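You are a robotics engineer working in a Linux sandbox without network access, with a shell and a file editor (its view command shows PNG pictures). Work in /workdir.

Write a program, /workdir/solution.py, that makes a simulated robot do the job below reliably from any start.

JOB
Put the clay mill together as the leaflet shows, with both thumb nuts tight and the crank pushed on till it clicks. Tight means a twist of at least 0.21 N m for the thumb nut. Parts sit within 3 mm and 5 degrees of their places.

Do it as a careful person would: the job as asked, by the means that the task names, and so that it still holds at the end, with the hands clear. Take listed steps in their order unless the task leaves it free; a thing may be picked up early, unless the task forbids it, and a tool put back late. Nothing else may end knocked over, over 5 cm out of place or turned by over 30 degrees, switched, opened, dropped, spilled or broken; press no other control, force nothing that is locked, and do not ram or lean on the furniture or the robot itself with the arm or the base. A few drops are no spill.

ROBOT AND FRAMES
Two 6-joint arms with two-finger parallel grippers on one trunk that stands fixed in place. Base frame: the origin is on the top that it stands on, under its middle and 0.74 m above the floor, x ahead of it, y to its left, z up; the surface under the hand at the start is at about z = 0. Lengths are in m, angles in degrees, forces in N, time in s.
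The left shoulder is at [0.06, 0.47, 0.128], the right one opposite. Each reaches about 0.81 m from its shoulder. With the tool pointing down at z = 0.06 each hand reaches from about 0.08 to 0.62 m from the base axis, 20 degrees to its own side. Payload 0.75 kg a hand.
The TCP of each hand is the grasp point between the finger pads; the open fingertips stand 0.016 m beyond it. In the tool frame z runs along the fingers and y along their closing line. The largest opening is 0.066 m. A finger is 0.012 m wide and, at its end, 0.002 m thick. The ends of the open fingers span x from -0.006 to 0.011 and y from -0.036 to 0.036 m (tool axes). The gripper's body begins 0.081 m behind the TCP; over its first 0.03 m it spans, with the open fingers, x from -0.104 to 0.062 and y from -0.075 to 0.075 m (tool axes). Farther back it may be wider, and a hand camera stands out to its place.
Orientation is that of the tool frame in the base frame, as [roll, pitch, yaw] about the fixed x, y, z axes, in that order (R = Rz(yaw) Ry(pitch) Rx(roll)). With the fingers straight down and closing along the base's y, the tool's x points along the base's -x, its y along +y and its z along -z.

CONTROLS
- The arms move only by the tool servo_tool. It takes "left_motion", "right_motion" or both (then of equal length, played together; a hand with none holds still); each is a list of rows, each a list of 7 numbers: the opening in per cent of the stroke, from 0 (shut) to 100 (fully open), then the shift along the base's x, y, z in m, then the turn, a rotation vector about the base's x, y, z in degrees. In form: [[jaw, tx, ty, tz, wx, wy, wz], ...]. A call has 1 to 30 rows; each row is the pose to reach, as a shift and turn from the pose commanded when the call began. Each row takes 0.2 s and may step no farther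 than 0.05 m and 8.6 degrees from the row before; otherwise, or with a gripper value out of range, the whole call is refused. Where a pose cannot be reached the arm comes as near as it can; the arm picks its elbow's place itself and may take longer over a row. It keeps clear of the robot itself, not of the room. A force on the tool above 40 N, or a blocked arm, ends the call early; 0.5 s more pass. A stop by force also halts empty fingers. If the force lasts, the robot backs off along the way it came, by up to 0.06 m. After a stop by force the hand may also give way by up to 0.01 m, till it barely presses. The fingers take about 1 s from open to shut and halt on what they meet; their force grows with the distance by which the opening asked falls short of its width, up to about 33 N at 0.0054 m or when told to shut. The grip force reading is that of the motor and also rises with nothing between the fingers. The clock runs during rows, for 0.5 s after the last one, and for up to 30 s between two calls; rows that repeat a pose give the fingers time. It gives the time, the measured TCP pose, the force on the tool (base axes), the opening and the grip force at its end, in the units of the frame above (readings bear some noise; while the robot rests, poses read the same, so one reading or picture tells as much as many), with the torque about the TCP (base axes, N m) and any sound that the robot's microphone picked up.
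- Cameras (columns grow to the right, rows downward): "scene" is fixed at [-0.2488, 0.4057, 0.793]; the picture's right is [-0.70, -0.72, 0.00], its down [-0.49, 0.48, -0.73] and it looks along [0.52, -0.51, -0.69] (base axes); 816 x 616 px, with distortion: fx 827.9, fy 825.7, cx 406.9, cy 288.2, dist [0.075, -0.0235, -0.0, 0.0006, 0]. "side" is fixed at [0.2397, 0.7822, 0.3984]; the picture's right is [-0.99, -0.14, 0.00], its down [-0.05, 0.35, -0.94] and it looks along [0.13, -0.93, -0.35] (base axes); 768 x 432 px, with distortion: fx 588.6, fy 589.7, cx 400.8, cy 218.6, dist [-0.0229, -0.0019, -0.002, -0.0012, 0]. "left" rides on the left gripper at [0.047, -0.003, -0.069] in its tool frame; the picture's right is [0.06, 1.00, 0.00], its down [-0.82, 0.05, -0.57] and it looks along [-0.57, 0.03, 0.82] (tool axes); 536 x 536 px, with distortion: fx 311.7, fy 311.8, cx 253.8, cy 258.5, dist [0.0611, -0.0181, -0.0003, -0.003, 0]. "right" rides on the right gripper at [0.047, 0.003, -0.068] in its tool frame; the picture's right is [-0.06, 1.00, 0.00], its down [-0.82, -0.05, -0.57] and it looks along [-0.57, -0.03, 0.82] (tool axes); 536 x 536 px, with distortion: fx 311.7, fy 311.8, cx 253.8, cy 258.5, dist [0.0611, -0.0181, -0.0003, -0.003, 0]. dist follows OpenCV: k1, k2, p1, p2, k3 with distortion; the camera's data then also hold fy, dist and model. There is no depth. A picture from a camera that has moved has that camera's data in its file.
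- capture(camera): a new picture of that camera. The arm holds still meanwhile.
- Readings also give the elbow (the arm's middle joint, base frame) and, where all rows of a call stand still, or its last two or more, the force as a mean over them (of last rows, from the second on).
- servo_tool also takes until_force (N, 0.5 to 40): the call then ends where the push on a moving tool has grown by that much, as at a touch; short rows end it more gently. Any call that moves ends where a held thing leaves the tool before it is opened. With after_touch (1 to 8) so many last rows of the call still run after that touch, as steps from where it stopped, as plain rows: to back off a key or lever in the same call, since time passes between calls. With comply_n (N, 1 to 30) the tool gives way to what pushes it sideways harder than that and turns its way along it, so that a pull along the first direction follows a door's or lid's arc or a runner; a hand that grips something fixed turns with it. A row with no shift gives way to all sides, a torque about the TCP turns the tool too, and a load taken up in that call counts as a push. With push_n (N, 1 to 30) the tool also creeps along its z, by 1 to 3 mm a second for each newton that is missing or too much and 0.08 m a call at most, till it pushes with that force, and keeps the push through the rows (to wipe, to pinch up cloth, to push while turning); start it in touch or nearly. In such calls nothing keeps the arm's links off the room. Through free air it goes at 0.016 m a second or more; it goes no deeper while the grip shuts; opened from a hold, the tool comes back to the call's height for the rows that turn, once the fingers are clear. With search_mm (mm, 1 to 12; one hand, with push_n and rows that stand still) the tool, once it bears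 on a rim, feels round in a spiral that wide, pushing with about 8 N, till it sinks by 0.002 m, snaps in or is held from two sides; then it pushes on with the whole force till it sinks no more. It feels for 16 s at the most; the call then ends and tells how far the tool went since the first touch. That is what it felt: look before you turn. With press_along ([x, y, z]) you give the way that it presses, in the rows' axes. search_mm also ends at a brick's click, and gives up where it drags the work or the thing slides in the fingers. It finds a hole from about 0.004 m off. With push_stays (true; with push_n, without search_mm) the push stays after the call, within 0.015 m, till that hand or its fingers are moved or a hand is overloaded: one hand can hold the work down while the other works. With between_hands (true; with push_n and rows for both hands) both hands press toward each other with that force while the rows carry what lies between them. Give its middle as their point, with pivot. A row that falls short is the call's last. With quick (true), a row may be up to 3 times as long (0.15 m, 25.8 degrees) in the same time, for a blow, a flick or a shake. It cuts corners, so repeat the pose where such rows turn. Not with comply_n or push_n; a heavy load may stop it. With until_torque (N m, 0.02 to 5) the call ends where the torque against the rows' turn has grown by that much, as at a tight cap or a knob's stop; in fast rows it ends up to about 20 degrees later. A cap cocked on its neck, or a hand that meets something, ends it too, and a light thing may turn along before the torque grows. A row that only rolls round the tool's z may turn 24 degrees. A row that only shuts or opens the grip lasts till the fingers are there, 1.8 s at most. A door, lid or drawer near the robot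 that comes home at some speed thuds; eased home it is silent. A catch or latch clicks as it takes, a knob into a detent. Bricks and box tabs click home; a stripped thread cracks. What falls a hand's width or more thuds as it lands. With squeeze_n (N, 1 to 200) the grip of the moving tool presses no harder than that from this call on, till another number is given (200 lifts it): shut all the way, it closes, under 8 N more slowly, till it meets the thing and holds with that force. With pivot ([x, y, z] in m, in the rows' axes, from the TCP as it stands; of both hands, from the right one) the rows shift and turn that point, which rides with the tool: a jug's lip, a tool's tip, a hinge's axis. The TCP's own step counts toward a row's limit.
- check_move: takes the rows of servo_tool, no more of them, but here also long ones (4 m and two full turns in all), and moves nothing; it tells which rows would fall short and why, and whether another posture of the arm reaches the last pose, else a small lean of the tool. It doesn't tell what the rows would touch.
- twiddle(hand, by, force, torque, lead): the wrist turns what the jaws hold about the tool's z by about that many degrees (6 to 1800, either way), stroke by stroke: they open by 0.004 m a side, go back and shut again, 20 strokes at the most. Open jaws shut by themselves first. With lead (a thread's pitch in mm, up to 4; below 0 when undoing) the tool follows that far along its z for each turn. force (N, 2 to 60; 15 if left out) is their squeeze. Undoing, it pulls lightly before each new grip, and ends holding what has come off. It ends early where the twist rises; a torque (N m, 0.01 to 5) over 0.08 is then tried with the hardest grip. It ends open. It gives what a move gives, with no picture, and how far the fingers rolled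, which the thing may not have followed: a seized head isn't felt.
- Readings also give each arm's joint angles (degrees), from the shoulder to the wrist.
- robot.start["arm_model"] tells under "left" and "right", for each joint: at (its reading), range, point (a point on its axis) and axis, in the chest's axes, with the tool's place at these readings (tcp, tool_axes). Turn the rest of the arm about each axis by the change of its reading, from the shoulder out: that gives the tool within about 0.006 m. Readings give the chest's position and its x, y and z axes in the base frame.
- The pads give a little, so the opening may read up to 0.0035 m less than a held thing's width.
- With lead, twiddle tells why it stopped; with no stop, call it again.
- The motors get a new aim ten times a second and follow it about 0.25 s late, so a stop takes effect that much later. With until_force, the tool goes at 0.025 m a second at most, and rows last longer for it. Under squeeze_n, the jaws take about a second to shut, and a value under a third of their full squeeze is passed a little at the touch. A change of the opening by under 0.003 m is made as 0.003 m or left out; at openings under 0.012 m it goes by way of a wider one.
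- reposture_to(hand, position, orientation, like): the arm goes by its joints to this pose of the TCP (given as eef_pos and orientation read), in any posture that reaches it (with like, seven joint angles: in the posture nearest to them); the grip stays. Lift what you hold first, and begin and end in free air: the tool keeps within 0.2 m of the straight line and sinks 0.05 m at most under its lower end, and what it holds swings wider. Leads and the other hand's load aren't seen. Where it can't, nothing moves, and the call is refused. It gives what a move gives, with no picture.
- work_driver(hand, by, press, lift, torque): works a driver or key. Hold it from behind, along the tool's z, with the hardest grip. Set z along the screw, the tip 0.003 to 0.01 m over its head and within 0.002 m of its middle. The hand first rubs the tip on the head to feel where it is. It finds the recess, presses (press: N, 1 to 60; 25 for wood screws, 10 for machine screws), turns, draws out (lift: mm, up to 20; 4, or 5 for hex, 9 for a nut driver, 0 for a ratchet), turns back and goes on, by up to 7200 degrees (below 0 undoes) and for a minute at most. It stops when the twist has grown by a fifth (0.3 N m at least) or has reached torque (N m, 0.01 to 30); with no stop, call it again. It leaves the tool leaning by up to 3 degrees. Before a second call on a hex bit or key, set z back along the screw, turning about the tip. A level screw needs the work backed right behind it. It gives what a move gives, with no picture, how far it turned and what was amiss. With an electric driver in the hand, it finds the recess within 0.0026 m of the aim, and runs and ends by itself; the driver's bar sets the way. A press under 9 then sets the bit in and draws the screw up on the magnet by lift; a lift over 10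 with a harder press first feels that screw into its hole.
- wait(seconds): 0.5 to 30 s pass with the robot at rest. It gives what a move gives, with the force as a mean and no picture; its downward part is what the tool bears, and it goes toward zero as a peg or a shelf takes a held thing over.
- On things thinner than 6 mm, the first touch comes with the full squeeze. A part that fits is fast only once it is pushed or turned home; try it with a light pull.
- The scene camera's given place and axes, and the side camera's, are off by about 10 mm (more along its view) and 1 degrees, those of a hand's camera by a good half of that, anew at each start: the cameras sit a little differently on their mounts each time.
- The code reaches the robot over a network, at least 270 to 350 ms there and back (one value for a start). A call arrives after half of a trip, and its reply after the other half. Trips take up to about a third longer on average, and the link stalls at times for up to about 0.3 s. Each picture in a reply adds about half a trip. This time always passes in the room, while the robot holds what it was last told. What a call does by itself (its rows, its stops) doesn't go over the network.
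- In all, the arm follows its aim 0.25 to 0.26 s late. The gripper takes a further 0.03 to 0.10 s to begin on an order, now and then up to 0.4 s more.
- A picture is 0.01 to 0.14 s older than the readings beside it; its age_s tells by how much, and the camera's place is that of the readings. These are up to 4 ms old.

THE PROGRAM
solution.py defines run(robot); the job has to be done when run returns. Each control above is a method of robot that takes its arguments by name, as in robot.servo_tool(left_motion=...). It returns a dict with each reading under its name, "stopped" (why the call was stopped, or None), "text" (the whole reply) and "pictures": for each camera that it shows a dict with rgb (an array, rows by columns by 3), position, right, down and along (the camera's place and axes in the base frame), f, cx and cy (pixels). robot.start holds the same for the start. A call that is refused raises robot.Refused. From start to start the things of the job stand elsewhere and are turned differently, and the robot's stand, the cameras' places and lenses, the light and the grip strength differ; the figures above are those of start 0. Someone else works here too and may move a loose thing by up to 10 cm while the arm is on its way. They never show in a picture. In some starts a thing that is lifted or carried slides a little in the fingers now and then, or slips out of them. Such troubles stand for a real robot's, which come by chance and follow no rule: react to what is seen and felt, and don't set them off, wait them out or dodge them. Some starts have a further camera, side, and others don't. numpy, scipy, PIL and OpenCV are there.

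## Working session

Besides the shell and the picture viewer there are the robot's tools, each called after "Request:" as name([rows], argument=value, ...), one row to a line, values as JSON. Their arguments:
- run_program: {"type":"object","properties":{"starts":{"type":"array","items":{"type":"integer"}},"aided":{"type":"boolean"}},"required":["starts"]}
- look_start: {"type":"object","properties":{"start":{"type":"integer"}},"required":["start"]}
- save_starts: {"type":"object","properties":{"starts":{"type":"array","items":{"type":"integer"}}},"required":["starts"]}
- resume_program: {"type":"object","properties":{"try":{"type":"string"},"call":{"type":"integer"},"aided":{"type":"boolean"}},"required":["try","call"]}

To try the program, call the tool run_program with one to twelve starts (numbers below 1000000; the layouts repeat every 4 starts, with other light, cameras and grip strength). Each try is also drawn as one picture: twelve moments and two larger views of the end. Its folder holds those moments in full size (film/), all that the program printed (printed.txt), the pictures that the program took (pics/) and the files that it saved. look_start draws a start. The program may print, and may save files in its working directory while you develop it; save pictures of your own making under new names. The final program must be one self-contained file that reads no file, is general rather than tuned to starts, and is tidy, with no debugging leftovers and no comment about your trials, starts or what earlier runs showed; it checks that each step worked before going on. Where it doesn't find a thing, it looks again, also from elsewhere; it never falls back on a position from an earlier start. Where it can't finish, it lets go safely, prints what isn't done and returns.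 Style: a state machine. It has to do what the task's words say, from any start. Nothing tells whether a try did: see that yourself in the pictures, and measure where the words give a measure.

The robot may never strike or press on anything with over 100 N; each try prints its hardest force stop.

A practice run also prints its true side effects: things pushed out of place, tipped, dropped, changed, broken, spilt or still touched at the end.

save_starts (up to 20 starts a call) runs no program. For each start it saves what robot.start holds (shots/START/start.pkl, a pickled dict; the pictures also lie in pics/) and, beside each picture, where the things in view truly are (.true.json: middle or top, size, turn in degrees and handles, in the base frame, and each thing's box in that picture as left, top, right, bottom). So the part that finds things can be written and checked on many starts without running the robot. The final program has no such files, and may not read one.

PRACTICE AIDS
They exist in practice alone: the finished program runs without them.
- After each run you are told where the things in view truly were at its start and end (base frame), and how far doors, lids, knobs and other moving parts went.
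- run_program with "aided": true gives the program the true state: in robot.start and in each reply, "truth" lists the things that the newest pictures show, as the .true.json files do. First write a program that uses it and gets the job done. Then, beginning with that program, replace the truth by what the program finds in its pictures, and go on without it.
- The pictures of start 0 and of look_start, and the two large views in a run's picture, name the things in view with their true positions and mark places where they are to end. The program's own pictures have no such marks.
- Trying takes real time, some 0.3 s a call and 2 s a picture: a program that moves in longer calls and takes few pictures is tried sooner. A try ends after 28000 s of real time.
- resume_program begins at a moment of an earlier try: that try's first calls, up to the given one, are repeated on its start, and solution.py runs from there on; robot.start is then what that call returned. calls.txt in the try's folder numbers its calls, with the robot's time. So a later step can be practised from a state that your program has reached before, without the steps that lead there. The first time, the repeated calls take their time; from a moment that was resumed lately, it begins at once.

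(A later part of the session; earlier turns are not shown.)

```bash
cd /workdir; cat src/h_job.py
```

```text
# ---------------------------------------------------------------------------
# The job, as a state machine
# ---------------------------------------------------------------------------

State = Enum("State", "CALIBRATE SURVEY CHOOSE APPROACH GRASP SET_DOWN CARRY INSERT TIGHTEN CLICK "
                      "RELEASE VERIFY RECOVER FINISH")

AT_THE_SEAT = (State.INSERT, State.TIGHTEN, State.CLICK, State.RELEASE)

# Views for the left hand, mirrored for the right: x, y, z, turn toward the middle, tilt.
FRAME_VIEWS = [(180, 100, 270, 0, 0), (300, 170, 240, 90, -10), (220, 80, 240, 45, 0), (360, 80, 220, 135, 0)]
TABLE_VIEWS = [(420, 150, 230, 45, 0), (180, 170, 270, 0, 15), (400, 300, 250, 0, 10), (420, 350, 270, 160, 15),
               (260, 450, 230, 0, 15)]
LENS_VIEW, PARKED = (280, 300, 280, 0, 0), (280, 400, 280, 0, 0)
STIFFNESS = 1.25
ENTRY_OFFSETS = [(0, 0), (0, 0), (0.9, 0), (-0.9, 0), (0, 0.9), (0, -0.9)]
THREAD_LEAD, WRIST_STROKE, TIGHT_TWIST = 1.25, 160.0, 0.3
SETBACKS_ALLOWED = 10


def view_of(hand, view):
    x, y, z, yaw, tilt = view
    return shift(x, hand.sign * y, z) @ spin(z=-hand.sign * yaw) @ spin(y=tilt) @ DOWN


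def find_frame(picture):
    tint, best = paint_cover(picture, ["teal"]), Fit(HERE)
    for seed in seeds_of(picture, tint, 30, 5000, 400):
        if in_work_area(seed):
            for _, place in match_lying(picture, FRAME, HERE, ["teal"], tint, seed, 360, 50):
                fit = refine(picture, FRAME, place, [15, 15, 15, 4, 4, 10], reaches=(14, 10, 7, 5, 3, 3))
                best = max(best, fit, key=lambda other: other.support)
    return best.place if best.support > 0.6 and best.shown > 0.45 else None


class Job:
    def __init__(self, robot):
        self.hands = [Hand(robot, side) for side in ("right", "left")]
        self.hand = self.hands[0]
        self.bench = self.move = self.held = self.sighted = self.idle = self.failed_in = None
        self.todo = list(LEAFLET)
        self.setbacks = Counter()

    def run(self, state=State.CALIBRATE):
        while state:
            try:
                state = getattr(self, state.name.lower())()
            except Setback as setback:
                state = self.set_back(state, setback)

    def set_back(self, state, setback):
        name = self.todo[0].name if self.todo else "the end"
        print(f"Setback at {name}, in {state.name}: {setback}")
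        self.setbacks[name] += 1
        self.failed_in = state if state is not State.RECOVER else self.failed_in
        if state is State.FINISH:
            return None
        if self.setbacks[name] > SETBACKS_ALLOWED:
            return State.FINISH
        return State.RECOVER if self.bench else State.CALIBRATE

    # ----- Moving about -----

    def use(self, hand):
        """Only one hand is over the work at a time."""
        if hand is not self.hand:
            self.go(view_of(self.hand, PARKED))
            self.hand = hand
            hand.rest()

    def way_to(self, hand, goal):
        points = hand_points(hand.opening)
        if self.held is not None:
            points = np.vstack([points, apply(self.held, self.move.part.kind.skin)])
        obstacles = self.bench.obstacles() if self.bench else []
        return route(hand, goal, points, obstacles, 20) or route(hand, goal, points, obstacles, 10)

    def can_get_to(self, hand, tool, back):
        """Whether the hand can get to the pose, by way of one that lies this far back from it."""
        waypoints = self.way_to(hand, back @ tool)
        return bool(waypoints) and hand.can_follow(waypoints + [tool])

    def go(self, goal):
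        waypoints = self.way_to(self.hand, goal)
        if waypoints is None:
            raise Setback("there is no clear way")
        for waypoint in waypoints:
            self.hand.move(waypoint)

    # ----- Finding things -----

    def calibrate(self):
        """Finds the frame, and from it what the arms' readings and the cameras are off by."""
        for hand in self.hands:
            hand.rest()
            hand.move(view_of(hand, PARKED))
        sightings, self.shots = [], []
        for hand in self.hands:
            self.use(hand)
            self.go(view_of(hand, LENS_VIEW))
            shots = []
            for opening in (26, WIDEST):
                hand.grip(opening)
                hand.rest()
                shots.append((hand.shot(), hand.opening))
            self.shots.append((hand, shots[1][0], hand.read, hand.opening))
            hand.wood = table_colour([shot for shot, _ in shots])
            hand.mount, _ = fit_mount(hand, hand.wood, shots)
            for view in FRAME_VIEWS + TABLE_VIEWS:
                self.go(view_of(hand, view))
                self.shots.append((hand, hand.shot(), hand.read, hand.opening))
                picture = hand.picture(*self.shots[-1][1:])
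                frame = find_frame(picture)
                if frame is not None:
                    sightings.append((hand.side, hand.read, inverse(picture.camera) @ frame))
                    guess = shift(*frame[:2, 3]) @ spin(z=yaw_of(frame))
            if sum(side == hand.side for side, _, _ in sightings) < 2:
                raise Setback(f"the {hand.side} camera doesn't find the frame")
        errors, mounts, frame, _ = calibrate({hand.side: hand for hand in self.hands}, sightings, guess)
        for hand, error, mount in zip(self.hands, errors, mounts):
            hand.errors, hand.mount = error, mount
        self.bench = Bench(self.hands, frame)
        self.take_stock(hand.picture(*shot) for hand, *shot in self.shots)
        return State.CHOOSE

    def take_stock(self, pictures, tipped=False):
        """Looks through the pictures for the parts whose place isn't known."""
        missing, sightings = self.bench.missing(), []
        for picture in pictures:
            self.bench.note_bare(picture)
            for kind in missing:
                for lying in kind.lyings if tipped else kind.lyings[:1]:
                    sightings += spot_parts(picture, kind, lying, self.bench.things())
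        self.bench.loose += pick_out(sightings, self.bench.things(), missing)

    def tour(self, hand, views):
        self.use(hand)
        hand.grip(WIDEST)
        for tool in views:
            if hand.reaches(tool, 3) and self.way_to(hand, tool):
                self.go(tool)
                yield hand.look()

    def survey(self):
        """Looks for a missing part: first round where it was last, then all over the table."""
        kind, hand = self.todo[0].kind, self.hand
        if self.move:
            x, y, _ = hand.tool[:3, 3]
            self.take_stock(self.tour(hand, [shift(x, y, 215) @ spin(z=yaw) @ DOWN for yaw in (0, -hand.sign * 120)]), True)
        for hand in sorted(self.hands, key=lambda other: other is not self.hand):
            if self.bench.missing()[kind]:
                self.take_stock(self.tour(hand, [view_of(hand, view) for view in FRAME_VIEWS + TABLE_VIEWS]), True)
        if not any(part.kind is kind for part in self.bench.loose):
            raise Setback("it isn't to be seen")
        return State.CHOOSE

    # ----- Taking a part -----

    def choose(self):
        if not self.todo:
            return State.FINISH
        seat = self.todo[0]
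        if not any(part.kind is seat.kind for part in self.bench.loose):
            return State.SURVEY
        for move in self.bench.moves(seat):
            self.use(move.hand)
            if self.can_get_to(move.hand, move.tool, shift(*(-HOVER * move.tool[:3, 2]))):
                self.move = move
                return State.APPROACH
        self.bench.loose = [part for part in self.bench.loose if part.kind is not seat.kind]
        raise Setback("no hand can take it")

    def approach(self):
        """Looks at the chosen part from just above it; at a roller from the side, where both its ends show."""
        hand, move, part = self.hand, self.move, self.move.part
        hand.grip(move.hold.width + 2 * FINGER_GAP)
        views = [move.tool @ shift(z=-HOVER)]
        if part.kind.rolls:
            views = [views[0] @ shift(x=FINGERTIP[0]) @ spin(z=yaw) @ shift(-18, 0, -15) for yaw in (90, -90)]
            views.sort(key=lambda view: abs(hand.joints(view)[5]) + 999 * (not hand.reaches(view)))
        self.go(views[0])
        picture, others = hand.look(), self.bench.things(part)
        seen = match_part(picture, part.kind, part.lying, part.middle, others, 60, part.place)
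        if seen is None or seen.score < 0.3:
            self.bench.loose.remove(part)
            return State.SURVEY
        if part.kind.rolls:
            seen = told_apart(picture, seen, others)
        same = min((seen.place @ symmetry for symmetry in part.kind.symmetries),
                   key=lambda place: length(difference(place, part.place)[3:]))
        change, part.place = difference(same, part.place), same
        return State.CHOOSE if length(change[:3]) > 12 or length(change[3:]) > 10 else State.GRASP

    def still_there(self):
        """A last look before the fingers go down beside the part."""
        part = self.move.part
        picture = self.hand.look().in_axes(part.place)
        spread = [2, 0.05, 0.2, 0.2, 0.2, 1] if part.kind.rolls else [2, 2, 0.7, 0.4, 0.4, 3]
        fit = refine(picture, part.kind.shape, HERE, spread, (), (8, 5, 3, 3))
        if fit.support > 0.35:
            part.place = part.place @ fit.place
        return fit.support > 0.35

    def grasp(self):
        hand, move = self.hand, self.move
        if move.part.kind.rolls:
            self.go(move.tool @ shift(z=-HOVER))
        hand.move(move.tool @ shift(z=-30))
        if not self.still_there():
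            raise Setback("it doesn't lie where it was seen")
        hand.glide([move.tool @ shift(z=-4)], 6)
        if not hand.settle(move.tool, 0.9, 1.0, tries=6) and length(difference(move.tool, hand.tool)[:3]) > 2.5:
            raise Setback("the fingers don't get down beside it")
        hand.grip(0)
        if not -3.5 < hand.opening - move.hold.width < 2:
            raise Setback(f"the fingers shut to {hand.opening:.1f} mm")
        self.held = inverse(hand.tool) @ move.part.place @ move.symmetry
        self.bench.take_up(move.part)
        hand.move(shift(z=HOVER) @ hand.tool, 8)
        self.check_hold(hand.look())
        return State.CARRY if move.seat else State.SET_DOWN

    def still_holding(self):
        return self.hand.jaw == 0 and self.hand.opening > max(0.7, self.move.hold.width - 3.5)

    def check_hold(self, picture):
        """Finds how the part sits in the fingers now."""
        hand, kind = self.hand, self.move.part.kind
        if not self.still_holding():
            raise Setback("it has slipped out of the fingers")
        picture = picture.in_axes(hand.tool)
        spread = [0.05 if kind.rolls else 2, 0.6, 2, 1.0, 1.0 if kind is NUT else 3, 1.0]
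        fit = refine(picture, kind.shape, self.held, spread, (), (10, 6, 4, 3, 3))
        self.held = fit.place
        return fit

    def set_down(self):
        """Puts the part on the table for another hand or another hold."""
        hand, move = self.hand, self.move
        spot = next((spot for spot in move.spots[:12] if self.can_get_to(hand, spot @ inverse(self.held), shift(z=HOVER))), None)
        if spot is None:
            raise Setback("there is no place to put it")
        self.go(shift(z=HOVER) @ spot @ inverse(self.held))
        self.check_hold(hand.look())
        above = shift(z=8) @ spot @ inverse(self.held)
        hand.move(above, 10)
        hand.settle(above, 1.0, 2.0)
        idle = hand.force
        self.feed(spot, np.array([0, 0, 1.0]), idle, -1.0, 4.0, 1)
        self.unload(np.array([0, 0, 1.0]), idle)
        place = hand.tool @ self.held
        place = shift(*place[:2, 3]) @ spin(z=yaw_of(place @ inverse(move.lying))) @ move.lying
        self.let_go(hand.tool @ shift(z=-HOVER))
        self.bench.loose.append(Part(move.part.kind, place, move.lying, 1.0, hand.tool[:3, 3]))
        return State.CHOOSE

    def let_go(self, away):
        self.hand.grip(self.move.hold.width + 12)
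        self.held = None
        self.hand.move(away, 8)

    # ----- Fitting a part -----

    def sight(self):
        """One picture tells both where the part sits in the hand and where the frame stands from there."""
        picture = self.hand.look()
        self.check_hold(picture)
        blockers = self.bench.assembly(self.sighted)[1:] + [(self.move.part.kind.shape, self.hand.tool @ self.held)]
        fit = refine(picture, FRAME, self.sighted, [2, 2, 2, 0.5, 0.5, 0.5], blockers, (8, 5, 3, 3), self.bench.frame)
        if fit.support < 0.4:
            raise Setback("the frame can't be made out")
        self.sighted = fit.place
        return fit

    def tool_for(self, place):
        """Where the hand has to be for the held part to have this place in the frame."""
        return self.sighted @ place @ inverse(self.held)

    def carry(self):
        hand, seat = self.hand, self.move.seat
        self.sighted = self.bench.frame
        if seat.kind is NUT:
            self.held = self.held @ spin(z=-WRIST_STROKE - hand.joints(self.tool_for(seat.place))[5])
        gate = shift(*seat.gate) @ seat.place
        self.go(self.tool_for(gate))
        self.sight()
        if seat.kind.rolls:
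            hand.settle(self.tool_for(gate), 1.5, 8)
        aside = seat.gate - seat.out * (seat.gate @ seat.out)
        hand.move(self.tool_for(shift(*aside) @ seat.at(seat.entry + 10)), 8)
        return State.INSERT

    def distance(self, home, out):
        return float(((self.hand.tool @ self.held)[:3, 3] - home[:3, 3]) @ out)

    def feed(self, home, out, idle, goal, force, patience):
        """Moves the part toward home, circling, with this force at most: till the goal, or till it goes no farther."""
        hand, stalled = self.hand, 0
        distance = self.distance(home, out)
        while distance > goal and stalled < patience:
            press = (hand.force - idle) @ out
            step = np.clip((force - press) / STIFFNESS, -4, min(8, distance - goal + 2.5))
            radii = np.r_[[2.0 + 1.2 * stalled] * 8, 1.5, 1.0, 0.5, 0.0]
            shares = np.minimum(np.arange(1, 13) / 6, 1)
            circle = wobble(hand.tool, radii, out)
            if not hand.play([shift(*(-share * step * out)) @ tool for share, tool in zip(shares, circle)]):
                raise Setback(f"the arm stopped: {hand.reply['stopped'] or 'out of reach'}")
            last, distance = distance, self.distance(home, out)
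            pressing = (hand.force - idle) @ out > 0.6 * force
            stalled = stalled + 1 if last - distance < 0.6 and (pressing or distance < 1) else 0
        return distance

    def unload(self, out, idle):
        """Takes the push off the part, so that the hand stays where it is when it opens."""
        press = np.clip((self.hand.force - idle) @ out, 0, 40)
        self.hand.glide([shift(*(press / STIFFNESS * out)) @ self.hand.tool], 4)

    def line_up(self, offset):
        """Holds the part just outside its entry, in line with its seat."""
        hand, seat = self.hand, self.move.seat
        place = shift(*(offset[0] * np.array([1, 0, 0]) + offset[1] * np.cross(seat.out, (1, 0, 0)))) @ seat.at(seat.entry + 4)
        self.sight()
        hand.settle(self.tool_for(place), 0.5, 2.0, seat.out, tries=3)

    def nearest_allowed(self):
        """How near home the part can be brought before the gripper's body meets the studs."""
        seat, assembly = self.move.seat, self.bench.assembly(self.sighted)
        return next((distance for distance in range(30)
                     if clearance(apply(self.tool_for(seat.at(distance)), PALM_SKIN - (0, 0, 9)), assembly, 5) > 2.5), 30)

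    def insert(self):
        hand, seat = self.hand, self.move.seat
        for offset in ENTRY_OFFSETS:
            self.line_up(offset)
            hold = self.held
            home, out, self.idle = self.sighted @ seat.place, self.sighted[:3, :3] @ seat.out, hand.force
            if seat.kind is NUT:
                self.feed(home, out, self.idle, seat.entry - 3, 5.0, 2)
                if self.start_thread():
                    return State.TIGHTEN
            elif self.feed(home, out, self.idle, seat.entry - 5, 5.0, 4) < seat.entry - 3:
                if seat.kind is CRANK:
                    return State.CLICK
                nearest = self.nearest_allowed()
                hand.glide([shift(*(-max(self.distance(home, out) - nearest - 7, 0) * out)) @ hand.tool], 5, until_force=8)
                if self.feed(home, out, self.idle, nearest + 0.3, 8.0, 4) < nearest + 2:
                    return State.RELEASE
            self.unload(out, self.idle)
            hand.move(shift(*((seat.entry + 8 - self.distance(home, out)) * out)) @ hand.tool, 6)
            if seat.kind.rolls:
                self.note_caught_end(hold)
        raise Setback("it doesn't go into its seat")

    def note_caught_end(self, hold):
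        """A roller whose end came down on a bearing has tipped in the fingers: that end lies farther out than thought."""
        self.check_hold(self.hand.look())
        tipped = (inverse(hold) @ self.held)[2, 1]
        if abs(tipped) > 0.02:
            self.held = self.held @ shift(y=1.8 * np.sign(tipped))

    def roll(self, angle, stride, sink, **options):
        """Turns the hand about the nut's axis (clockwise from above is positive); it may follow the thread."""
        start, nut = self.hand.tool, (self.hand.tool @ self.held)[:3, 3]
        count = int(np.ceil(abs(angle) / stride))
        tools = [shift(*nut) @ shift(z=-sink * turned / 360) @ spin(z=-turned) @ shift(*-nut) @ start
                 for turned in np.linspace(0, angle, count + 1)[1:]]
        return self.hand.play(tools, **options)

    def twist(self):
        return self.hand.reply[self.hand.side + "_wrist_torque"][2]

    def start_thread(self):
        """One stroke under a light push, then a light pull: the nut stays put if its thread has caught."""
        hand, up = self.hand, np.array([0, 0, 1.0])
        self.roll(WRIST_STROKE - hand.joints(hand.tool)[5], 8, THREAD_LEAD)
        hand.rest()
        self.unload(up, self.idle)
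        before = hand.tool
        hand.play(wobble(shift(z=6) @ before, [2] * 6 + [1, 0.5, 0, 0]))
        if hand.tool[2, 3] - before[2, 3] < 2.5:
            hand.glide([shift(z=-6) @ hand.tool], 3)
            return True
        hand.move(shift(z=5) @ hand.tool)
        self.roll(-WRIST_STROKE - hand.joints(hand.tool)[5], 8, 0)
        return False

    def tighten(self):
        hand, seat = self.hand, self.move.seat
        hold = self.move.hold
        for stroke in range(12):
            hand.grip(hold.width + 10)
            self.roll(-WRIST_STROKE - hand.joints(hand.tool)[5], 8, 0)
            nut = self.sighted @ shift(z=max(0.5, seat.entry - 3.5 - 1.1 * stroke)) @ seat.place
            nut = nut @ spin(z=yaw_of(inverse(nut) @ hand.tool @ inverse(hold.tool)))
            hand.settle(nut @ hold.tool, 0.5, 1.0)
            hand.grip(0)
            hand.rest()
            self.held = inverse(hand.tool) @ nut
            self.check_hold(hand.look())
            if not self.roll(2 * WRIST_STROKE, 6, THREAD_LEAD, until_torque=0.12):
                hand.rest()
                while abs(self.twist()) < TIGHT_TWIST and hand.joints(hand.tool)[5] < WRIST_STROKE:
                    self.roll(3, 1.5, 0)
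                    hand.rest()
                if abs(self.twist()) >= TIGHT_TWIST:
                    return State.RELEASE
        raise Setback("it doesn't get tight")

    def click(self):
        hand, seat = self.hand, self.move.seat
        home, out = self.sighted @ seat.place, self.sighted[:3, :3] @ seat.out
        for force in (10, 18, 26, 33):
            self.feed(home, out, self.idle, -2, force, 2)
            if "click" in hand.reply["text"]:
                break
        return State.RELEASE

    def release(self):
        hand, seat = self.hand, self.move.seat
        self.unload(self.sighted[:3, :3] @ seat.out, self.idle)
        rise = max(45, seat.gate[2] - 15)
        self.let_go(shift(z=rise) @ hand.tool if seat.kind.holds[0].tool[2, 2] < -0.99 else hand.tool @ shift(z=-rise))
        return State.VERIFY

    def verify(self):
        seat = self.move.seat
        miss, fit = self.check_seat(self.hand.look(), seat)
        if fit.support < 0.3:
            raise Setback("it isn't in its seat")
        self.bench.fitted.append(self.todo.pop(0))
        return State.CHOOSE

    def check_seat(self, picture, seat):
        """How far the part is off its seat in the frame's axes, and the fit that tells so."""
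        others = [thing for thing, other in zip(self.bench.assembly(self.sighted)[1:], self.bench.fitted) if other is not seat]
        own = (seat.kind.shape, self.sighted @ seat.place)
        frame = refine(picture, FRAME, self.sighted, [2, 2, 2, 0.5, 0.5, 0.5], others + [own], (6, 4, 3)).place
        picture = picture.in_axes(frame)
        blockers = [(FRAME, HERE)] + [(other.kind.shape, other.place) for other in self.bench.fitted if other is not seat]
        fit = refine(picture, seat.kind.shape, seat.place, [*(0.7 + 4 * np.abs(seat.out)), 1, 1, 1], blockers, (8, 5, 3, 3))
        return difference(fit.place, seat.place), fit

    # ----- When things go wrong, and the end -----

    def withdraw(self):
        """Takes the hand, and what it holds, back out the way it came."""
        hand = self.hand
        if self.failed_in in AT_THE_SEAT:
            seat = self.move.seat
            home = self.sighted @ seat.place @ self.move.hold.tool
            out = self.sighted[:3, :3] @ seat.out
            way = max(seat.entry + 10 - (hand.tool[:3, 3] - home[:3, 3]) @ out, 0)
            hand.glide([shift(*(way * out)) @ hand.tool], 8)
            hand.glide([shift(*(self.sighted[:3, :3] @ (seat.gate - (seat.entry + 10) * seat.out))) @ hand.tool], 8)
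        elif hand.tool[2, 3] < 90:
            hand.glide([shift(z=90 - hand.tool[2, 3]) @ hand.tool], 10)

    def recover(self):
        hand, move = self.hand, self.move
        hand.rest()
        if move is None or self.failed_in in (State.SURVEY, State.CHOOSE):
            return State.CHOOSE
        self.bench.failures[move.hand, move.hold, id(move.symmetry)] += 1
        mounted = self.failed_in in (State.TIGHTEN, State.CLICK, State.RELEASE)
        if self.held is not None and not mounted and self.still_holding():
            self.withdraw()
            move.seat, move.lying = None, move.part.kind.upright
            move.spots = self.bench.set_downs(move, move.lying, self.bench.fitters(self.todo[0]))
            return State.SET_DOWN
        self.held = None
        hand.grip(min(move.hold.width + 12, WIDEST))
        self.withdraw()
        return State.VERIFY if mounted or self.failed_in is State.INSERT else State.CHOOSE

    def finish(self):
        hand = self.hand
        hand.rest()
        if self.held is not None:
            self.let_go(shift(z=45) @ hand.tool)
        self.go(view_of(hand, PARKED))
        if self.todo:
            print("Not done: " + ", ".join(seat.name for seat in self.todo))
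        else:
            print("The clay mill is put together.")
        return None


def run(robot):
    Job(robot).run()
```

```bash
cd /workdir; for f in dev2.py rep.py off.py lib.py dry.py data.py ev1.py ex8.py ex9.py; do echo "#### $f"; cat $f; done; ls runs
```

```text
#### dev2.py


import os, pickle, time, functools, traceback
np.set_printoptions(precision=2,suppress=True,linewidth=220)
class Log:
    def __init__(s,r):
        s.r=r;s.start=r.start;s.Refused=r.Refused;s.n=0;s.fn='';s.t=0;s.f=open('log.pkl','wb')
        pickle.dump(('start',{},{k:v for k,v in r.start.items() if k!='pictures'},None),s.f)
    def __getattr__(s,name):
        def f(**kw):
            s.n+=1;d=getattr(s.r,name)(**kw);fn=None;s.t=d.get('time',s.t)
            if name=='capture': fn=max((x for x in os.listdir('pics') if x.endswith('.png')),key=lambda x:int(x.split('_')[0]))[:-4];s.fn=fn
            pickle.dump((name,kw,{k:v for k,v in d.items() if k!='pictures'},fn),s.f);s.f.flush()
            extra=[l for l in d['text'].split('\n') if not l.startswith(('time','left_','right_','chest','taken')) and 'allow a turn' not in l and 'so far' not in l]
            if name!='check_move' and (extra or d.get('stopped')): say('   !![%d %s]'%(s.n,name),extra or d.get('stopped'))
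            if name=='check_move' and 'would fall short' in d['text']: say('   !!check',d['text'][-200:].replace('\n',' '))
            return d
        return f
DBG=open('debug.txt','w')
def say(*a): print(*a,file=DBG,flush=True)
_print=print
def print(*a,**k):
    _print(*a,**k)
    if 'file' not in k: _print('PRINT',*a,file=DBG,flush=True)
def r2(x): return round(float(x),2)
def wrap(cls,name,after):
    f=getattr(cls,name)
    def g(self,*a,**k):
        t=time.process_time();o=f(self,*a,**k)
        try: after(self,o,time.process_time()-t,*a,**k)
        except Exception: say(traceback.format_exc())
        return o
    setattr(cls,name,g)
def snap(job,state):
    "the job's state in plain data, for resume and offline work"
    mv=job.move;b=job.bench;K=KINDS
    ly=lambda k,l:[i for i,x in enumerate(k.lyings) if x is l][0]
    pp=lambda p:(K.index(p.kind),p.place,ly(p.kind,p.lying),p.score,p.eye)
    d=dict(state=state.name,n=R.n,hands=[(h.errors,h.mount,h.told,h.wood,h.jaw,h.shoulder) for h in job.hands],hand=job.hands.index(job.hand),frame=b.frame,bare=b.bare,
       loose=[pp(p) for p in b.loose],fitted=[LEAFLET.index(s) for s in b.fitted],todo=[LEAFLET.index(s) for s in job.todo],
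       plain={k:v for k,v in vars(job).items() if isinstance(v,(np.ndarray,float,int,bool,type(None))) and k not in('move','bench')})
    if mv:
        k=mv.part.kind;d['move']=(job.hands.index(mv.hand),pp(mv.part),b.loose.index(mv.part) if mv.part in b.loose else None,mv.symmetry,(k.holds+k.spare).index(mv.hold),mv.seat and LEAFLET.index(mv.seat),mv.spots,ly(k,mv.lying))
    pickle.dump(d,SNAP);SNAP.flush()
def restore(job,d):
    K=KINDS;ly=lambda k,i:k.lyings[i]
    pp=lambda t:Part(K[t[0]],t[1],ly(K[t[0]],t[2]),t[3],t[4])
    for h,(h.errors,h.mount,h.told,h.wood,h.jaw,h.shoulder) in zip(job.hands,d['hands']): pass
    job.hand=job.hands[d['hand']];b=job.bench=Bench(job.hands,d['frame']);b.bare=d['bare'];b.loose=[pp(t) for t in d['loose']]
    b.fitted=[LEAFLET[i] for i in d['fitted']];job.todo=[LEAFLET[i] for i in d['todo']];vars(job).update(d['plain'])
    if 'move' in d:
        h,p,i,sym,ho,se,spot,l=d['move'];p=pp(p) if i is None else b.loose[i];k=p.kind
        job.move=Move(job.hands[h],p,sym,(k.holds+k.spare)[ho],0);job.move.seat=None if se is None else LEAFLET[se];job.move.spots=spot
        if l is not None: job.move.lying=ly(k,l)
    return State[d['state']]
def snaps(path):
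    f=open(path,'rb');L=[]
    while True:
        try: L.append(pickle.load(f))
        except EOFError: return L
KINDS=list(dict.fromkeys(s.kind for s in LEAFLET))
def hook(state):
    f=getattr(Job,state.name.lower())
    def g(self):
        if self.bench: snap(self,state)
        say('%s n=%d t=%.0f %s %s'%(state.name,R.n,R.t,self.todo[0].name if self.todo else '',self.hand.side));return f(self)
    setattr(Job,state.name.lower(),g)
def off(j):
    s=j.move.seat;return difference(inverse(j.sighted)@j.hand.tool@j.held,s.place)
def instrument():
    for st in State: hook(st)
    wrap(Job,'take_stock',lambda j,o,t,*a:say('  stock %.0fs'%t,j.bench.frame[:2,3],r2(yaw_of(j.bench.frame)),'missing',[k.name for k in j.bench.missing()],'; '.join('%s %s %d %.2f%s'%(p.kind.name[:8],p.middle[:2].round(),yaw_of(p.place),p.score,'' if p.lying is p.kind.lyings[0] else ' TIPPED') for p in j.bench.loose)))
    wrap(Job,'choose',lambda j,o,t:o is State.APPROACH and say('  chose %.1fs'%t,j.move.hand.side,j.move.part.middle.round(),'ease',r2(j.move.ease),'lean',r2(np.degrees(np.arccos(-j.move.tool[2,2].clip(-1,1)))),'yaw',round(yaw_of(j.move.tool@DOWN)),'w',j.move.hold.width,'spot',[x[:2,3] for x in j.move.spots[:1]]))
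    wrap(Job,'approach',lambda j,o,t:say('  again',R.fn,o.name,j.move.part.middle,r2(yaw_of(j.move.part.place)),'score',LAST.get('score')))
    wrap(Job,'still_there',lambda j,o,t:say('  there',R.fn,o,j.move.part.middle,r2(yaw_of(j.move.part.place)),'support',LAST.get('fit')))
    wrap(Job,'check_hold',lambda j,o,t,*a:say('  hold',R.fn,r2(o.support),r2(o.shown),'open',r2(j.hand.opening),difference(j.held,inverse(j.move.hold.tool))))
    wrap(Job,'sight',lambda j,o,t:say('  sight',r2(o.support),r2(o.shown),'frame',difference(j.sighted@j.move.seat.place,j.bench.frame@j.move.seat.place),'off',off(j)))
    wrap(Job,'line_up',lambda j,o,t,x:say('  lined',x,off(j),j.hand.force))
    wrap(Job,'feed',lambda j,o,t,home,out,idle,goal,force,p:say('  feed to',r2(goal),'->',r2(o),'n',R.n,difference(j.hand.tool@j.held,home),'F',j.hand.force-idle))
    wrap(Job,'check_seat',lambda j,o,t,*a:say('  seat',R.fn,o[0],r2(o[1].support),r2(o[1].shown)))
    if hasattr(Job,'roll'): wrap(Job,'roll',lambda j,o,t,a,*b,**k:say('  roll',round(a),o,'j6',r2(j.hand.joints(j.hand.tool)[5]),off(j)[:3],j.hand.force,j.hand.reply[j.hand.side+'_wrist_torque'],r2(j.hand.opening)))
    global match_part,refine
    rf=refine
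    def refine(*a,**k):
        o=rf(*a,**k);LAST['fit']=r2(o.support);return o
    mp=match_part
    def match_part(*a):
        o=mp(*a);LAST['score']=o and r2(o.score);return o
LAST={}
RESUME=None
def run(robot):
    global R,SNAP
    R=Log(robot);SNAP=open('snap.pkl','wb');instrument()
    try:
        if RESUME:
            d=[d for d in snaps('/workdir/runs/%s/snap.pkl'%RESUME[0]) if d['n']==RESUME[1]][-1];R.n=d['n']
            if 'left' not in R.start.get('pictures',{}) or 'right' not in R.start.get('pictures',{}) or 'arm_model' not in R.start:
                st=pickle.load(open('/workdir/shots/0/start.pkl','rb'));R.start={**st,**{k:v for k,v in R.start.items() if k!='pictures'}}
                if 'left_eef_pos' not in robot.start: R.start.update({k:v for k,v in robot.wait(seconds=0.5).items() if k!='pictures'})
            job=Job(R);st=restore(job,d)
            (globals().get('experiment') or Job.run)(job,st)
        else: Job(R).run()
    except Exception: print(traceback.format_exc())
    print('calls',R.n,'time',R.t,'cpu',round(time.process_time()))
#### rep.py
def rep(f,*pairs):
    s=open('/workdir/'+f).read()
    for a,b in zip(pairs[::2],pairs[1::2]):
        assert s.count(a)==1,(s.count(a),a)
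        s=s.replace(a,b)
    open('/workdir/'+f,'w').write(s)
def cut(f,a,b,new):
    s=open('/workdir/'+f).read();assert s.count(a)==1,(s.count(a),a);i=s.index(a);j=s.index(b,i) if b else len(s)
    open('/workdir/'+f,'w').write(s[:i]+new+s[j:])
#### off.py
from lib import *
import os
src=open('/workdir/dev2.py').read()
exec(src[src.index('def restore'):src.index('def hook')])
def logs(run):
    f=open('/workdir/runs/%s/log.pkl'%run,'rb');L=[]
    while True:
        try: L.append(pickle.load(f))
        except EOFError: return L
class Rb: pass
def job_at(run,n,state=None):
    "job restored at the last snapshot up to call n; hands as read at call n"
    L=logs(run);st=pickle.load(open('/workdir/shots/0/start.pkl','rb'));r=Rb();r.start=st;J=Job(r)
    S=snaps('/workdir/runs/%s/snap.pkl'%run);n0=S[0]['n'] if L[0][2].get('time',0)>0 else 0
    d=[d for d in S if d['n']<=n and (state is None or d['state']==state)][-1];restore(J,d)
    last=[l[2] for l in L[:n-n0+1] if 'left_eef_pos' in l[2]][-1]
    for h in J.hands: h.note(last)
    J.L=L;J.run_=run;J.n0=n0
    return J
def pic_at(run,name):
    L=logs(run);S=snaps('/workdir/runs/%s/snap.pkl'%run);n0=S[0]['n'] if L[0][2].get('time',0)>0 else 0
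    n=[i for i,l in enumerate(L) if l[3] and l[3].startswith(str(name).zfill(3))][0]+n0;J=job_at(run,max(n,S[0]['n']));fn=L[n-n0][3];h=[h for h in J.hands if h.side in fn][0]
    h.note([l[2] for l in L[:n-n0+1] if 'left_eef_pos' in l[2]][-1])
    shot=load_shot('/workdir/runs/%s/pics/%s'%(run,fn));h.read=camera_of(shot)@inverse(h.told)
    return J,h,h.picture(shot,h.read,h.opening)
#### lib.py
import glob,json,pickle,time,sys,os
for f in sorted(glob.glob('/workdir/src/[a-h]_*.py')): exec(compile(open(f).read(),f,'exec'))
np.set_printoptions(precision=2,suppress=True,linewidth=200)
def load_shot(path):
    c=json.load(open(path+'.json'));c['rgb']=cv2.imread(path+'.png')[...,::-1].copy();return c
def load_run(run):
    L=pickle.load(open(run+'/log.pkl','rb'));st=dict(L[0][2]);st['pictures']={s:load_shot(run+'/pics/000_'+s) for s in ('left','right')}
    out=[];last=st
    for name,kw,d,fn in L[1:]:
        if 'left_eef_pos' in d: last=d
        if fn: s=fn[4:];out.append((s,load_shot(run+'/pics/'+fn),last[s+'_gripper_width']*1000,fn,last))
    return st,out
def overlay(pic,items,k=1.5,blockers=()):
    im=cv2.resize(pic.rgb[...,::-1].clip(0,255).astype(np.uint8),None,fx=k,fy=k,interpolation=cv2.INTER_CUBIC)
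    for sh,T in items:
        e=Edges(pic,sh,T,blockers)
        for p,c in zip(e.pixels,e.outer):
            cv2.circle(im,(int((p[0]*k+(k-1)/2)*16),int((p[1]*k+(k-1)/2)*16)),12,(0,255,255) if c else (255,0,255),-1,cv2.LINE_AA,4)
    return cv2.rotate(im,cv2.ROTATE_180)
def grid(ims,cols,out='/workdir/v/a.png'):
    ims=list(ims)
    while len(ims)%cols: ims.append(ims[0]*0)
    cv2.imwrite(out,np.vstack([np.hstack(ims[i:i+cols]) for i in range(0,len(ims),cols)]))
SH={'brass bearing':bearing_shape('brass',22,False,True),'middle bearing':bearing_shape('white',38,True,True),'top bearing':bearing_shape('orange',32,True,False),'bridge bar':bar_shape(),'thumb nut':nut_shape(),'drive roller':roller_shape('steel',True),'top roller':roller_shape('white',False),'feed guide':guide_shape(),'crank':crank_shape()}
def true_pose(t):
    n=t['name'];c=np.array(t['centre'])*1000;y=t['yaw']
    if 'roller' in n or n=='crank':
        if n=='top roller': y=wrapped(y,180)
        R=spin(z=y)
    else: R=spin(z=y+90)
    return shift(*c)@R@shift(*-SH[n].middle)
def truths(run):
    L=pickle.load(open(run+'/log.pkl','rb'));out=[]
    for l in L:
        for t in l[2].get('truth',[]):
            if t['name'] in SH and not any(n==t['name'] and length(T[:2,3]-true_pose(t)[:2,3])<5 for n,T in out): out.append((t['name'],true_pose(t)))
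    return out
def pictures008(run):
    E,M,F,wood,told=pickle.load(open('/workdir/t1.pkl','rb'))[run];st,shots=load_run(run);K={s:Kinematics(st,s) for s in ('left','right')}
    for i,s in enumerate(K): K[s].errors=E[i];K[s].mount=M[i]
    for x in shots:
        s=x[0];T=K[s].true(camera_of(x[1])@inverse(told[s]));p=Picture(x[1],wood[s],T@K[s].mount,fingers_at(T,x[2]));p.name=x[3];p.frame=F
        yield p
#### dry.py
from lib import *
import t7
from t7 import bench_for
G=t7.__dict__
def play(h,tools,**o):
    for t in tools:
        if not h.reaches(t,-8): h.reply=dict(stopped='dry reach %s'%h.joints(t));return False
    h.read=h.reading(tools[-1]);return True
def grip(h,o,**k): h.jaw=100*o/WIDEST;h.opening=o if o else J.move.hold.width-0.5;return True
Hand.play=play;Hand.grip=grip;Hand.rest=lambda h,*a:None;Hand.look=lambda h:None;Hand.can_follow=lambda h,w:True
import lib;lib.match_part=lambda p,k,l,s,b,r,last:Part(k,last,l,1,s);lib.told_apart=lambda p,s,o:s;Job.still_there=lambda j:True;Job.check_hold=lambda j,p:None;Job.sight=lambda j:None
def feed(j,home,out,idle,goal,*a):
    d=j.distance(home,out);g=max(goal-0.1,0);j.hand.play([shift(*((g-d)*out))@j.hand.tool]);return g
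Job.feed=feed;Job.start_thread=lambda j:True;Job.tighten=lambda j:State.RELEASE;Job.click=lambda j:State.RELEASE
Job.check_seat=lambda j,p,s:(np.zeros(6),Fit(HERE,support=1,shown=1));Job.survey=lambda j:(print('   lost',j.todo[0].name),State.FINISH)[1]
for nm in ('hang_crank',): setattr(Job,nm,lambda j:State.VERIFY)
ch=Job.choose
def choose(j):
    o=ch(j)
    if o is State.APPROACH: j.count+=1;j.txt.append('%s%s%s'%(j.move.hand.side[0],'*' if j.move.hold not in j.move.part.kind.holds else '',j.move.spots[0][:2,3].astype(int).tolist() if j.move.spots else ''))
    return o
Job.choose=choose
def shuffle(B,rng):
    parts=B.loose;B.loose=[];B.frame=shift(*rng.uniform(-12,12,2))@B.frame@spin(z=rng.uniform(-6,6));B.bare[:]=True
    for p in sorted(parts,key=lambda p:p.kind not in LARGE):
        for i in range(200):
            T=shift(*rng.uniform(-1,1,2)*(30 if p.kind.holds is ROLLER_HOLDS else 70))@p.place@spin(z=rng.uniform(-30,30))
            if 100<T[0,3]<520 and clearance(apply(T,p.kind.skin),B.obstacles(),30)>24: break
        else: T=p.place
        p.place=T;B.loose.append(p)
for a in sys.argv[1:]:
    run,_,seed=a.partition(':');t=time.time()
    J,B=bench_for('runs/008_start'+run);J.count=0;J.txt=[]
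    if seed: shuffle(B,np.random.default_rng(int(seed)))
    for h in J.hands: h.read=h.reading(view_of(h,PARKED));h.force=np.zeros(3)
    J.run(State.CHOOSE);print(a,J.count,'%.0fs'%(time.time()-t),' '.join(J.txt) if not seed else '')
#### data.py
"survey pictures with true poses -> ds/<run>.pkl"
from off import *
import sys
KN={k.name:k for k in KINDS}
def truth_of(run):
    if run.startswith('008'): return truths('runs/'+run)
    L=logs(run);out=[];n=snaps('runs/%s/snap.pkl'%run)[0]['n']
    for l in L[:n+1]:
        for t in l[2].get('truth',[]):
            if t['name'] in SH and not any(n==t['name'] and length(T[:2,3]-true_pose(t)[:2,3])<5 for n,T in out): out.append((t['name'],true_pose(t)))
    return out
def survey_shots(run):
    "(shot, wood, camera, tool, opening, name), frame"
    out=[]
    if run.startswith('008'):
        E,M,F,wood,told=pickle.load(open('/workdir/t1.pkl','rb'))['runs/'+run];st,shots=load_run('runs/'+run);K={s:Kinematics(st,s) for s in ('left','right')}
        for i,s in enumerate(K): K[s].errors=E[i];K[s].mount=M[i]
        for x in shots:
            s=x[0];T=K[s].true(camera_of(x[1])@inverse(told[s]))
            if x[2]>50: out.append((x[1],wood[s],T@K[s].mount,T,x[2],x[3]))
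        return out,F
    S=snaps('runs/%s/snap.pkl'%run);L=logs(run)
    for l in L[:S[0]['n']+1]:
        if l[3]:
            J,h,p=pic_at(run,l[3].split('_')[0])
            if h.opening>50: out.append((load_shot('runs/%s/pics/%s'%(run,l[3])),h.wood,p.camera,h.tool,h.opening,l[3]))
    return out,J.bench.frame
def pic(s):
    p=Picture(s[0],s[1],s[2],fingers_at(s[3],s[4]));p.name=s[5];return p
def load(run):
    f='ds/%s.pkl'%run
    if not os.path.exists(f):
        shots,F=survey_shots(run);start=int(run.split('start')[1]);G=shift(*F[:2,3])@spin(z=yaw_of(F))@shift(-280,110 if start%4==0 else 10)
        T=[(n,G@t) for n,t in truth_of(run)];per=[]
        for s in shots:
            p=pic(s);mine=[]
            for n,t in T:
                if p.inside(apply(t,[KN[n].shape.middle]),-10)[0]:
                    bl=[(FRAME,F)]+[(KN[m].shape,u) for m,u in T if u is not t]
                    fit=refine(p,KN[n].shape,t,[4,4,0.5,0.3,0.3,2],bl,(8,5,3,3));mine.append((n,fit.place if fit.support>0.3 else t,fit.support,fit.shown))
            per.append(mine)
        os.makedirs('ds',exist_ok=True);pickle.dump((shots,F,T,per),open(f,'wb'))
    return pickle.load(open(f,'rb'))
RUNS=['008_start%d'%k for k in (0,2,3,4,6,9,11,13)]+['014_start%d'%k for k in range(4)]
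if __name__=='__main__':
    for run in sys.argv[1:] or RUNS:
        shots,F,T,per=load(run);print(run,len(shots),len(T),{n:round(np.median([s for m in per for k,_,s,sh in m if k==n and sh>0.6]),2) for n in KN})
#### ev1.py
"survey evaluation: per kind the weakest true part's best score / views, and the best false score"
from data import *
from multiprocessing import Pool
def one(run):
    shots,F,T,per=load(run);t=time.process_time();S=[]
    for s in shots:
        p=pic(s)
        for k in KINDS:
            for q in spot_parts(p,k,k.lyings[0],[(FRAME,F)]): q.name=p.name;S.append(q)
    def err(q):
        e=[(length(q.middle[:2]-apply(t,q.kind.shape.middle)[:2]),min(abs(wrapped(yaw_of(q.place@y)-yaw_of(t))) for y in q.kind.symmetries),i) for i,(n,t) in enumerate(T) if n==q.kind.name]
        return min(e)
    good=lambda q:err(q)[0]<14 and err(q)[1]<15
    ch=pick_out(S,[(FRAME,F)],Counter(s.kind for s in LEAFLET))
    o='%s %.0fs '%(run[4:],time.process_time()-t)
    for k in KINDS:
        best=min((sorted([q.score for q in S if q.kind is k and good(q) and err(q)[2]==i])[::-1]+[0,0])[:2] for i,(n,t) in enumerate(T) if n==k.name)
        o+=' %s %2.0f,%2.0f/%2.0f'%(k.name[:2]+k.name.split()[-1][0],100*best[0],100*best[1],100*max([q.score for q in S if q.kind is k and not good(q)],default=0))
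    bad=[(q.kind.name,q.name,q.middle.round(),np.round(err(q)[:2]),round(q.score,2)) for q in ch if not good(q)]
    return o+(' n=%d %s'%(len(ch),bad) if bad or len(ch)<14 else '')
if __name__=='__main__':
    for o in Pool(2).imap(one,sys.argv[1:] or RUNS): print(o,flush=True)
#### ex8.py
def click(self):
    hand, seat = self.hand, self.move.seat
    home, out = self.sighted @ seat.place, self.sighted[:3, :3] @ seat.out
    self.feed(home, out, self.idle, -2, 6, 2)
    self.sight()
    self.unload(out, self.idle)
    hand.grip(45);self.held=None
    hand.rest(2);hand.look();say('released',R.fn)
    hand.move(shift(z=50)@hand.tool,8);hand.look();R.capture(camera='scene')
    for lean in (60,50,40,30):
        push=self.sighted@shift(0,SHAFT_END+15-24,DRIVE_Z)@spin(z=90)@spin(y=-lean)@DOWN@shift(1.7,0,-16)
        if hand.reaches(push,4) and hand.reaches(shift(0,-30,20)@push,4): break
    say('lean',lean,hand.joints(push))
    hand.move(shift(0,-40,60)@push);hand.look()
    hand.move(shift(0,-25,0)@push);hand.look();hand.grip(0)
    hand.settle(shift(0,-18,0)@push,0.6,2,out);hand.look()
    idle=hand.force
    for k in range(14):
        hand.play([shift(*(-4*s*out))@hand.tool for s in (0.5,1,1,1)])
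        say('push',k,difference(hand.tool,push),hand.force-idle)
        if 'click' in hand.reply['text'] or (hand.force-idle)@out>33: break
    hand.look()
    hand.move(shift(0,-25,0)@push);hand.move(shift(0,-40,60)@push);hand.grip(WIDEST);hand.look()
    for i,h in ((10,self.hands[0]),(11,self.hands[1])):
        seat=LEAFLET[i];self.use(h);hold=NUT.holds[0];h.grip(40)
        tool=self.bench.frame@seat.place@hold.tool
        tool=self.bench.frame@seat.place@spin(z=0-h.joints(tool)[5])@hold.tool
        self.go(shift(z=30)@tool);self.sighted=self.bench.frame
        miss,fit=self.check_seat(h.look(),seat)
        h.move(shift(z=2)@tool,6);h.settle(shift(z=2)@tool,0.5,1);h.grip(0);h.rest()
        self.held=inverse(h.tool)@self.bench.frame@seat.place;self.move.seat=seat
        for k in range(10): self.roll(-3,1.5,0);h.rest();say('   undo',h.reply[h.side+'_wrist_torque'][2])
        for k in range(26):
            self.roll(3,1.5,0);h.rest();say('   tighten',h.reply[h.side+'_wrist_torque'][2],r2(h.joints(h.tool)[5]))
            if self.twist()>0.62: break
        for k in range(22): self.roll(-3,1.5,0);h.rest();say('   undo',h.reply[h.side+'_wrist_torque'][2],r2(h.joints(h.tool)[5]))
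        h.grip(40);self.held=None;h.move(shift(z=50)@h.tool)
    self.todo=[]
    return State.FINISH
Job.click=click
SETBACKS_ALLOWED=1
#### ex9.py
import re
def run(robot):
    job=Job(robot);h=job.hands[0];h.rest();h.move(view_of(h,PARKED))
    def short(T):
        tools=[t for a,b in ((h.tool,shift(z=100)@T),(shift(z=100)@T,T)) for t in between(a,b,150,45)]
        r=robot.check_move(**h.rows([h.reading(t) for t in tools],h.read))
        m=re.findall(r'short by ([0-9.]+)',r['text']);return '%3.0f'%(1000*float(m[-1])) if m else '  .'
    tips=lambda x,y,z:shift(x,y,z)
    for z in (25,60):
      for yaw in (0,45,90,135,180):
        print('z',z,'yaw',yaw,*[short(shift(60,-470,z)@spin(z=23)@shift(r)@spin(z=yaw-(20 if yaw==180 else 0))@DOWN) for r in (140,160,180,200,220,240)])
    for tilt in (0,8,15,22,30):
        print('tilt',tilt,*[short(shift(224+d,-400,26)@spin(z=33)@spin(y=tilt)@hold.tool) for hold in ROLLER_HOLDS for d in (0,-15,-30)])
    for yaw in (0,90,180,270):
        print('trunk',yaw,*[short(shift(r,-20,20)@spin(z=yaw)@DOWN) for r in (60,80,100,120,140)])
002_start0
003_start0
004_start1
005_start2
006_start1
007_start1
008_start0
008_start11
008_start13
008_start2
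008_start3
008_start4
008_start6
008_start9
009_start1
010_start1
011_start1
012_start1
012_start2
013_start3
014_start0
014_start1
014_start2
014_start3
015_start2
016_start0
```

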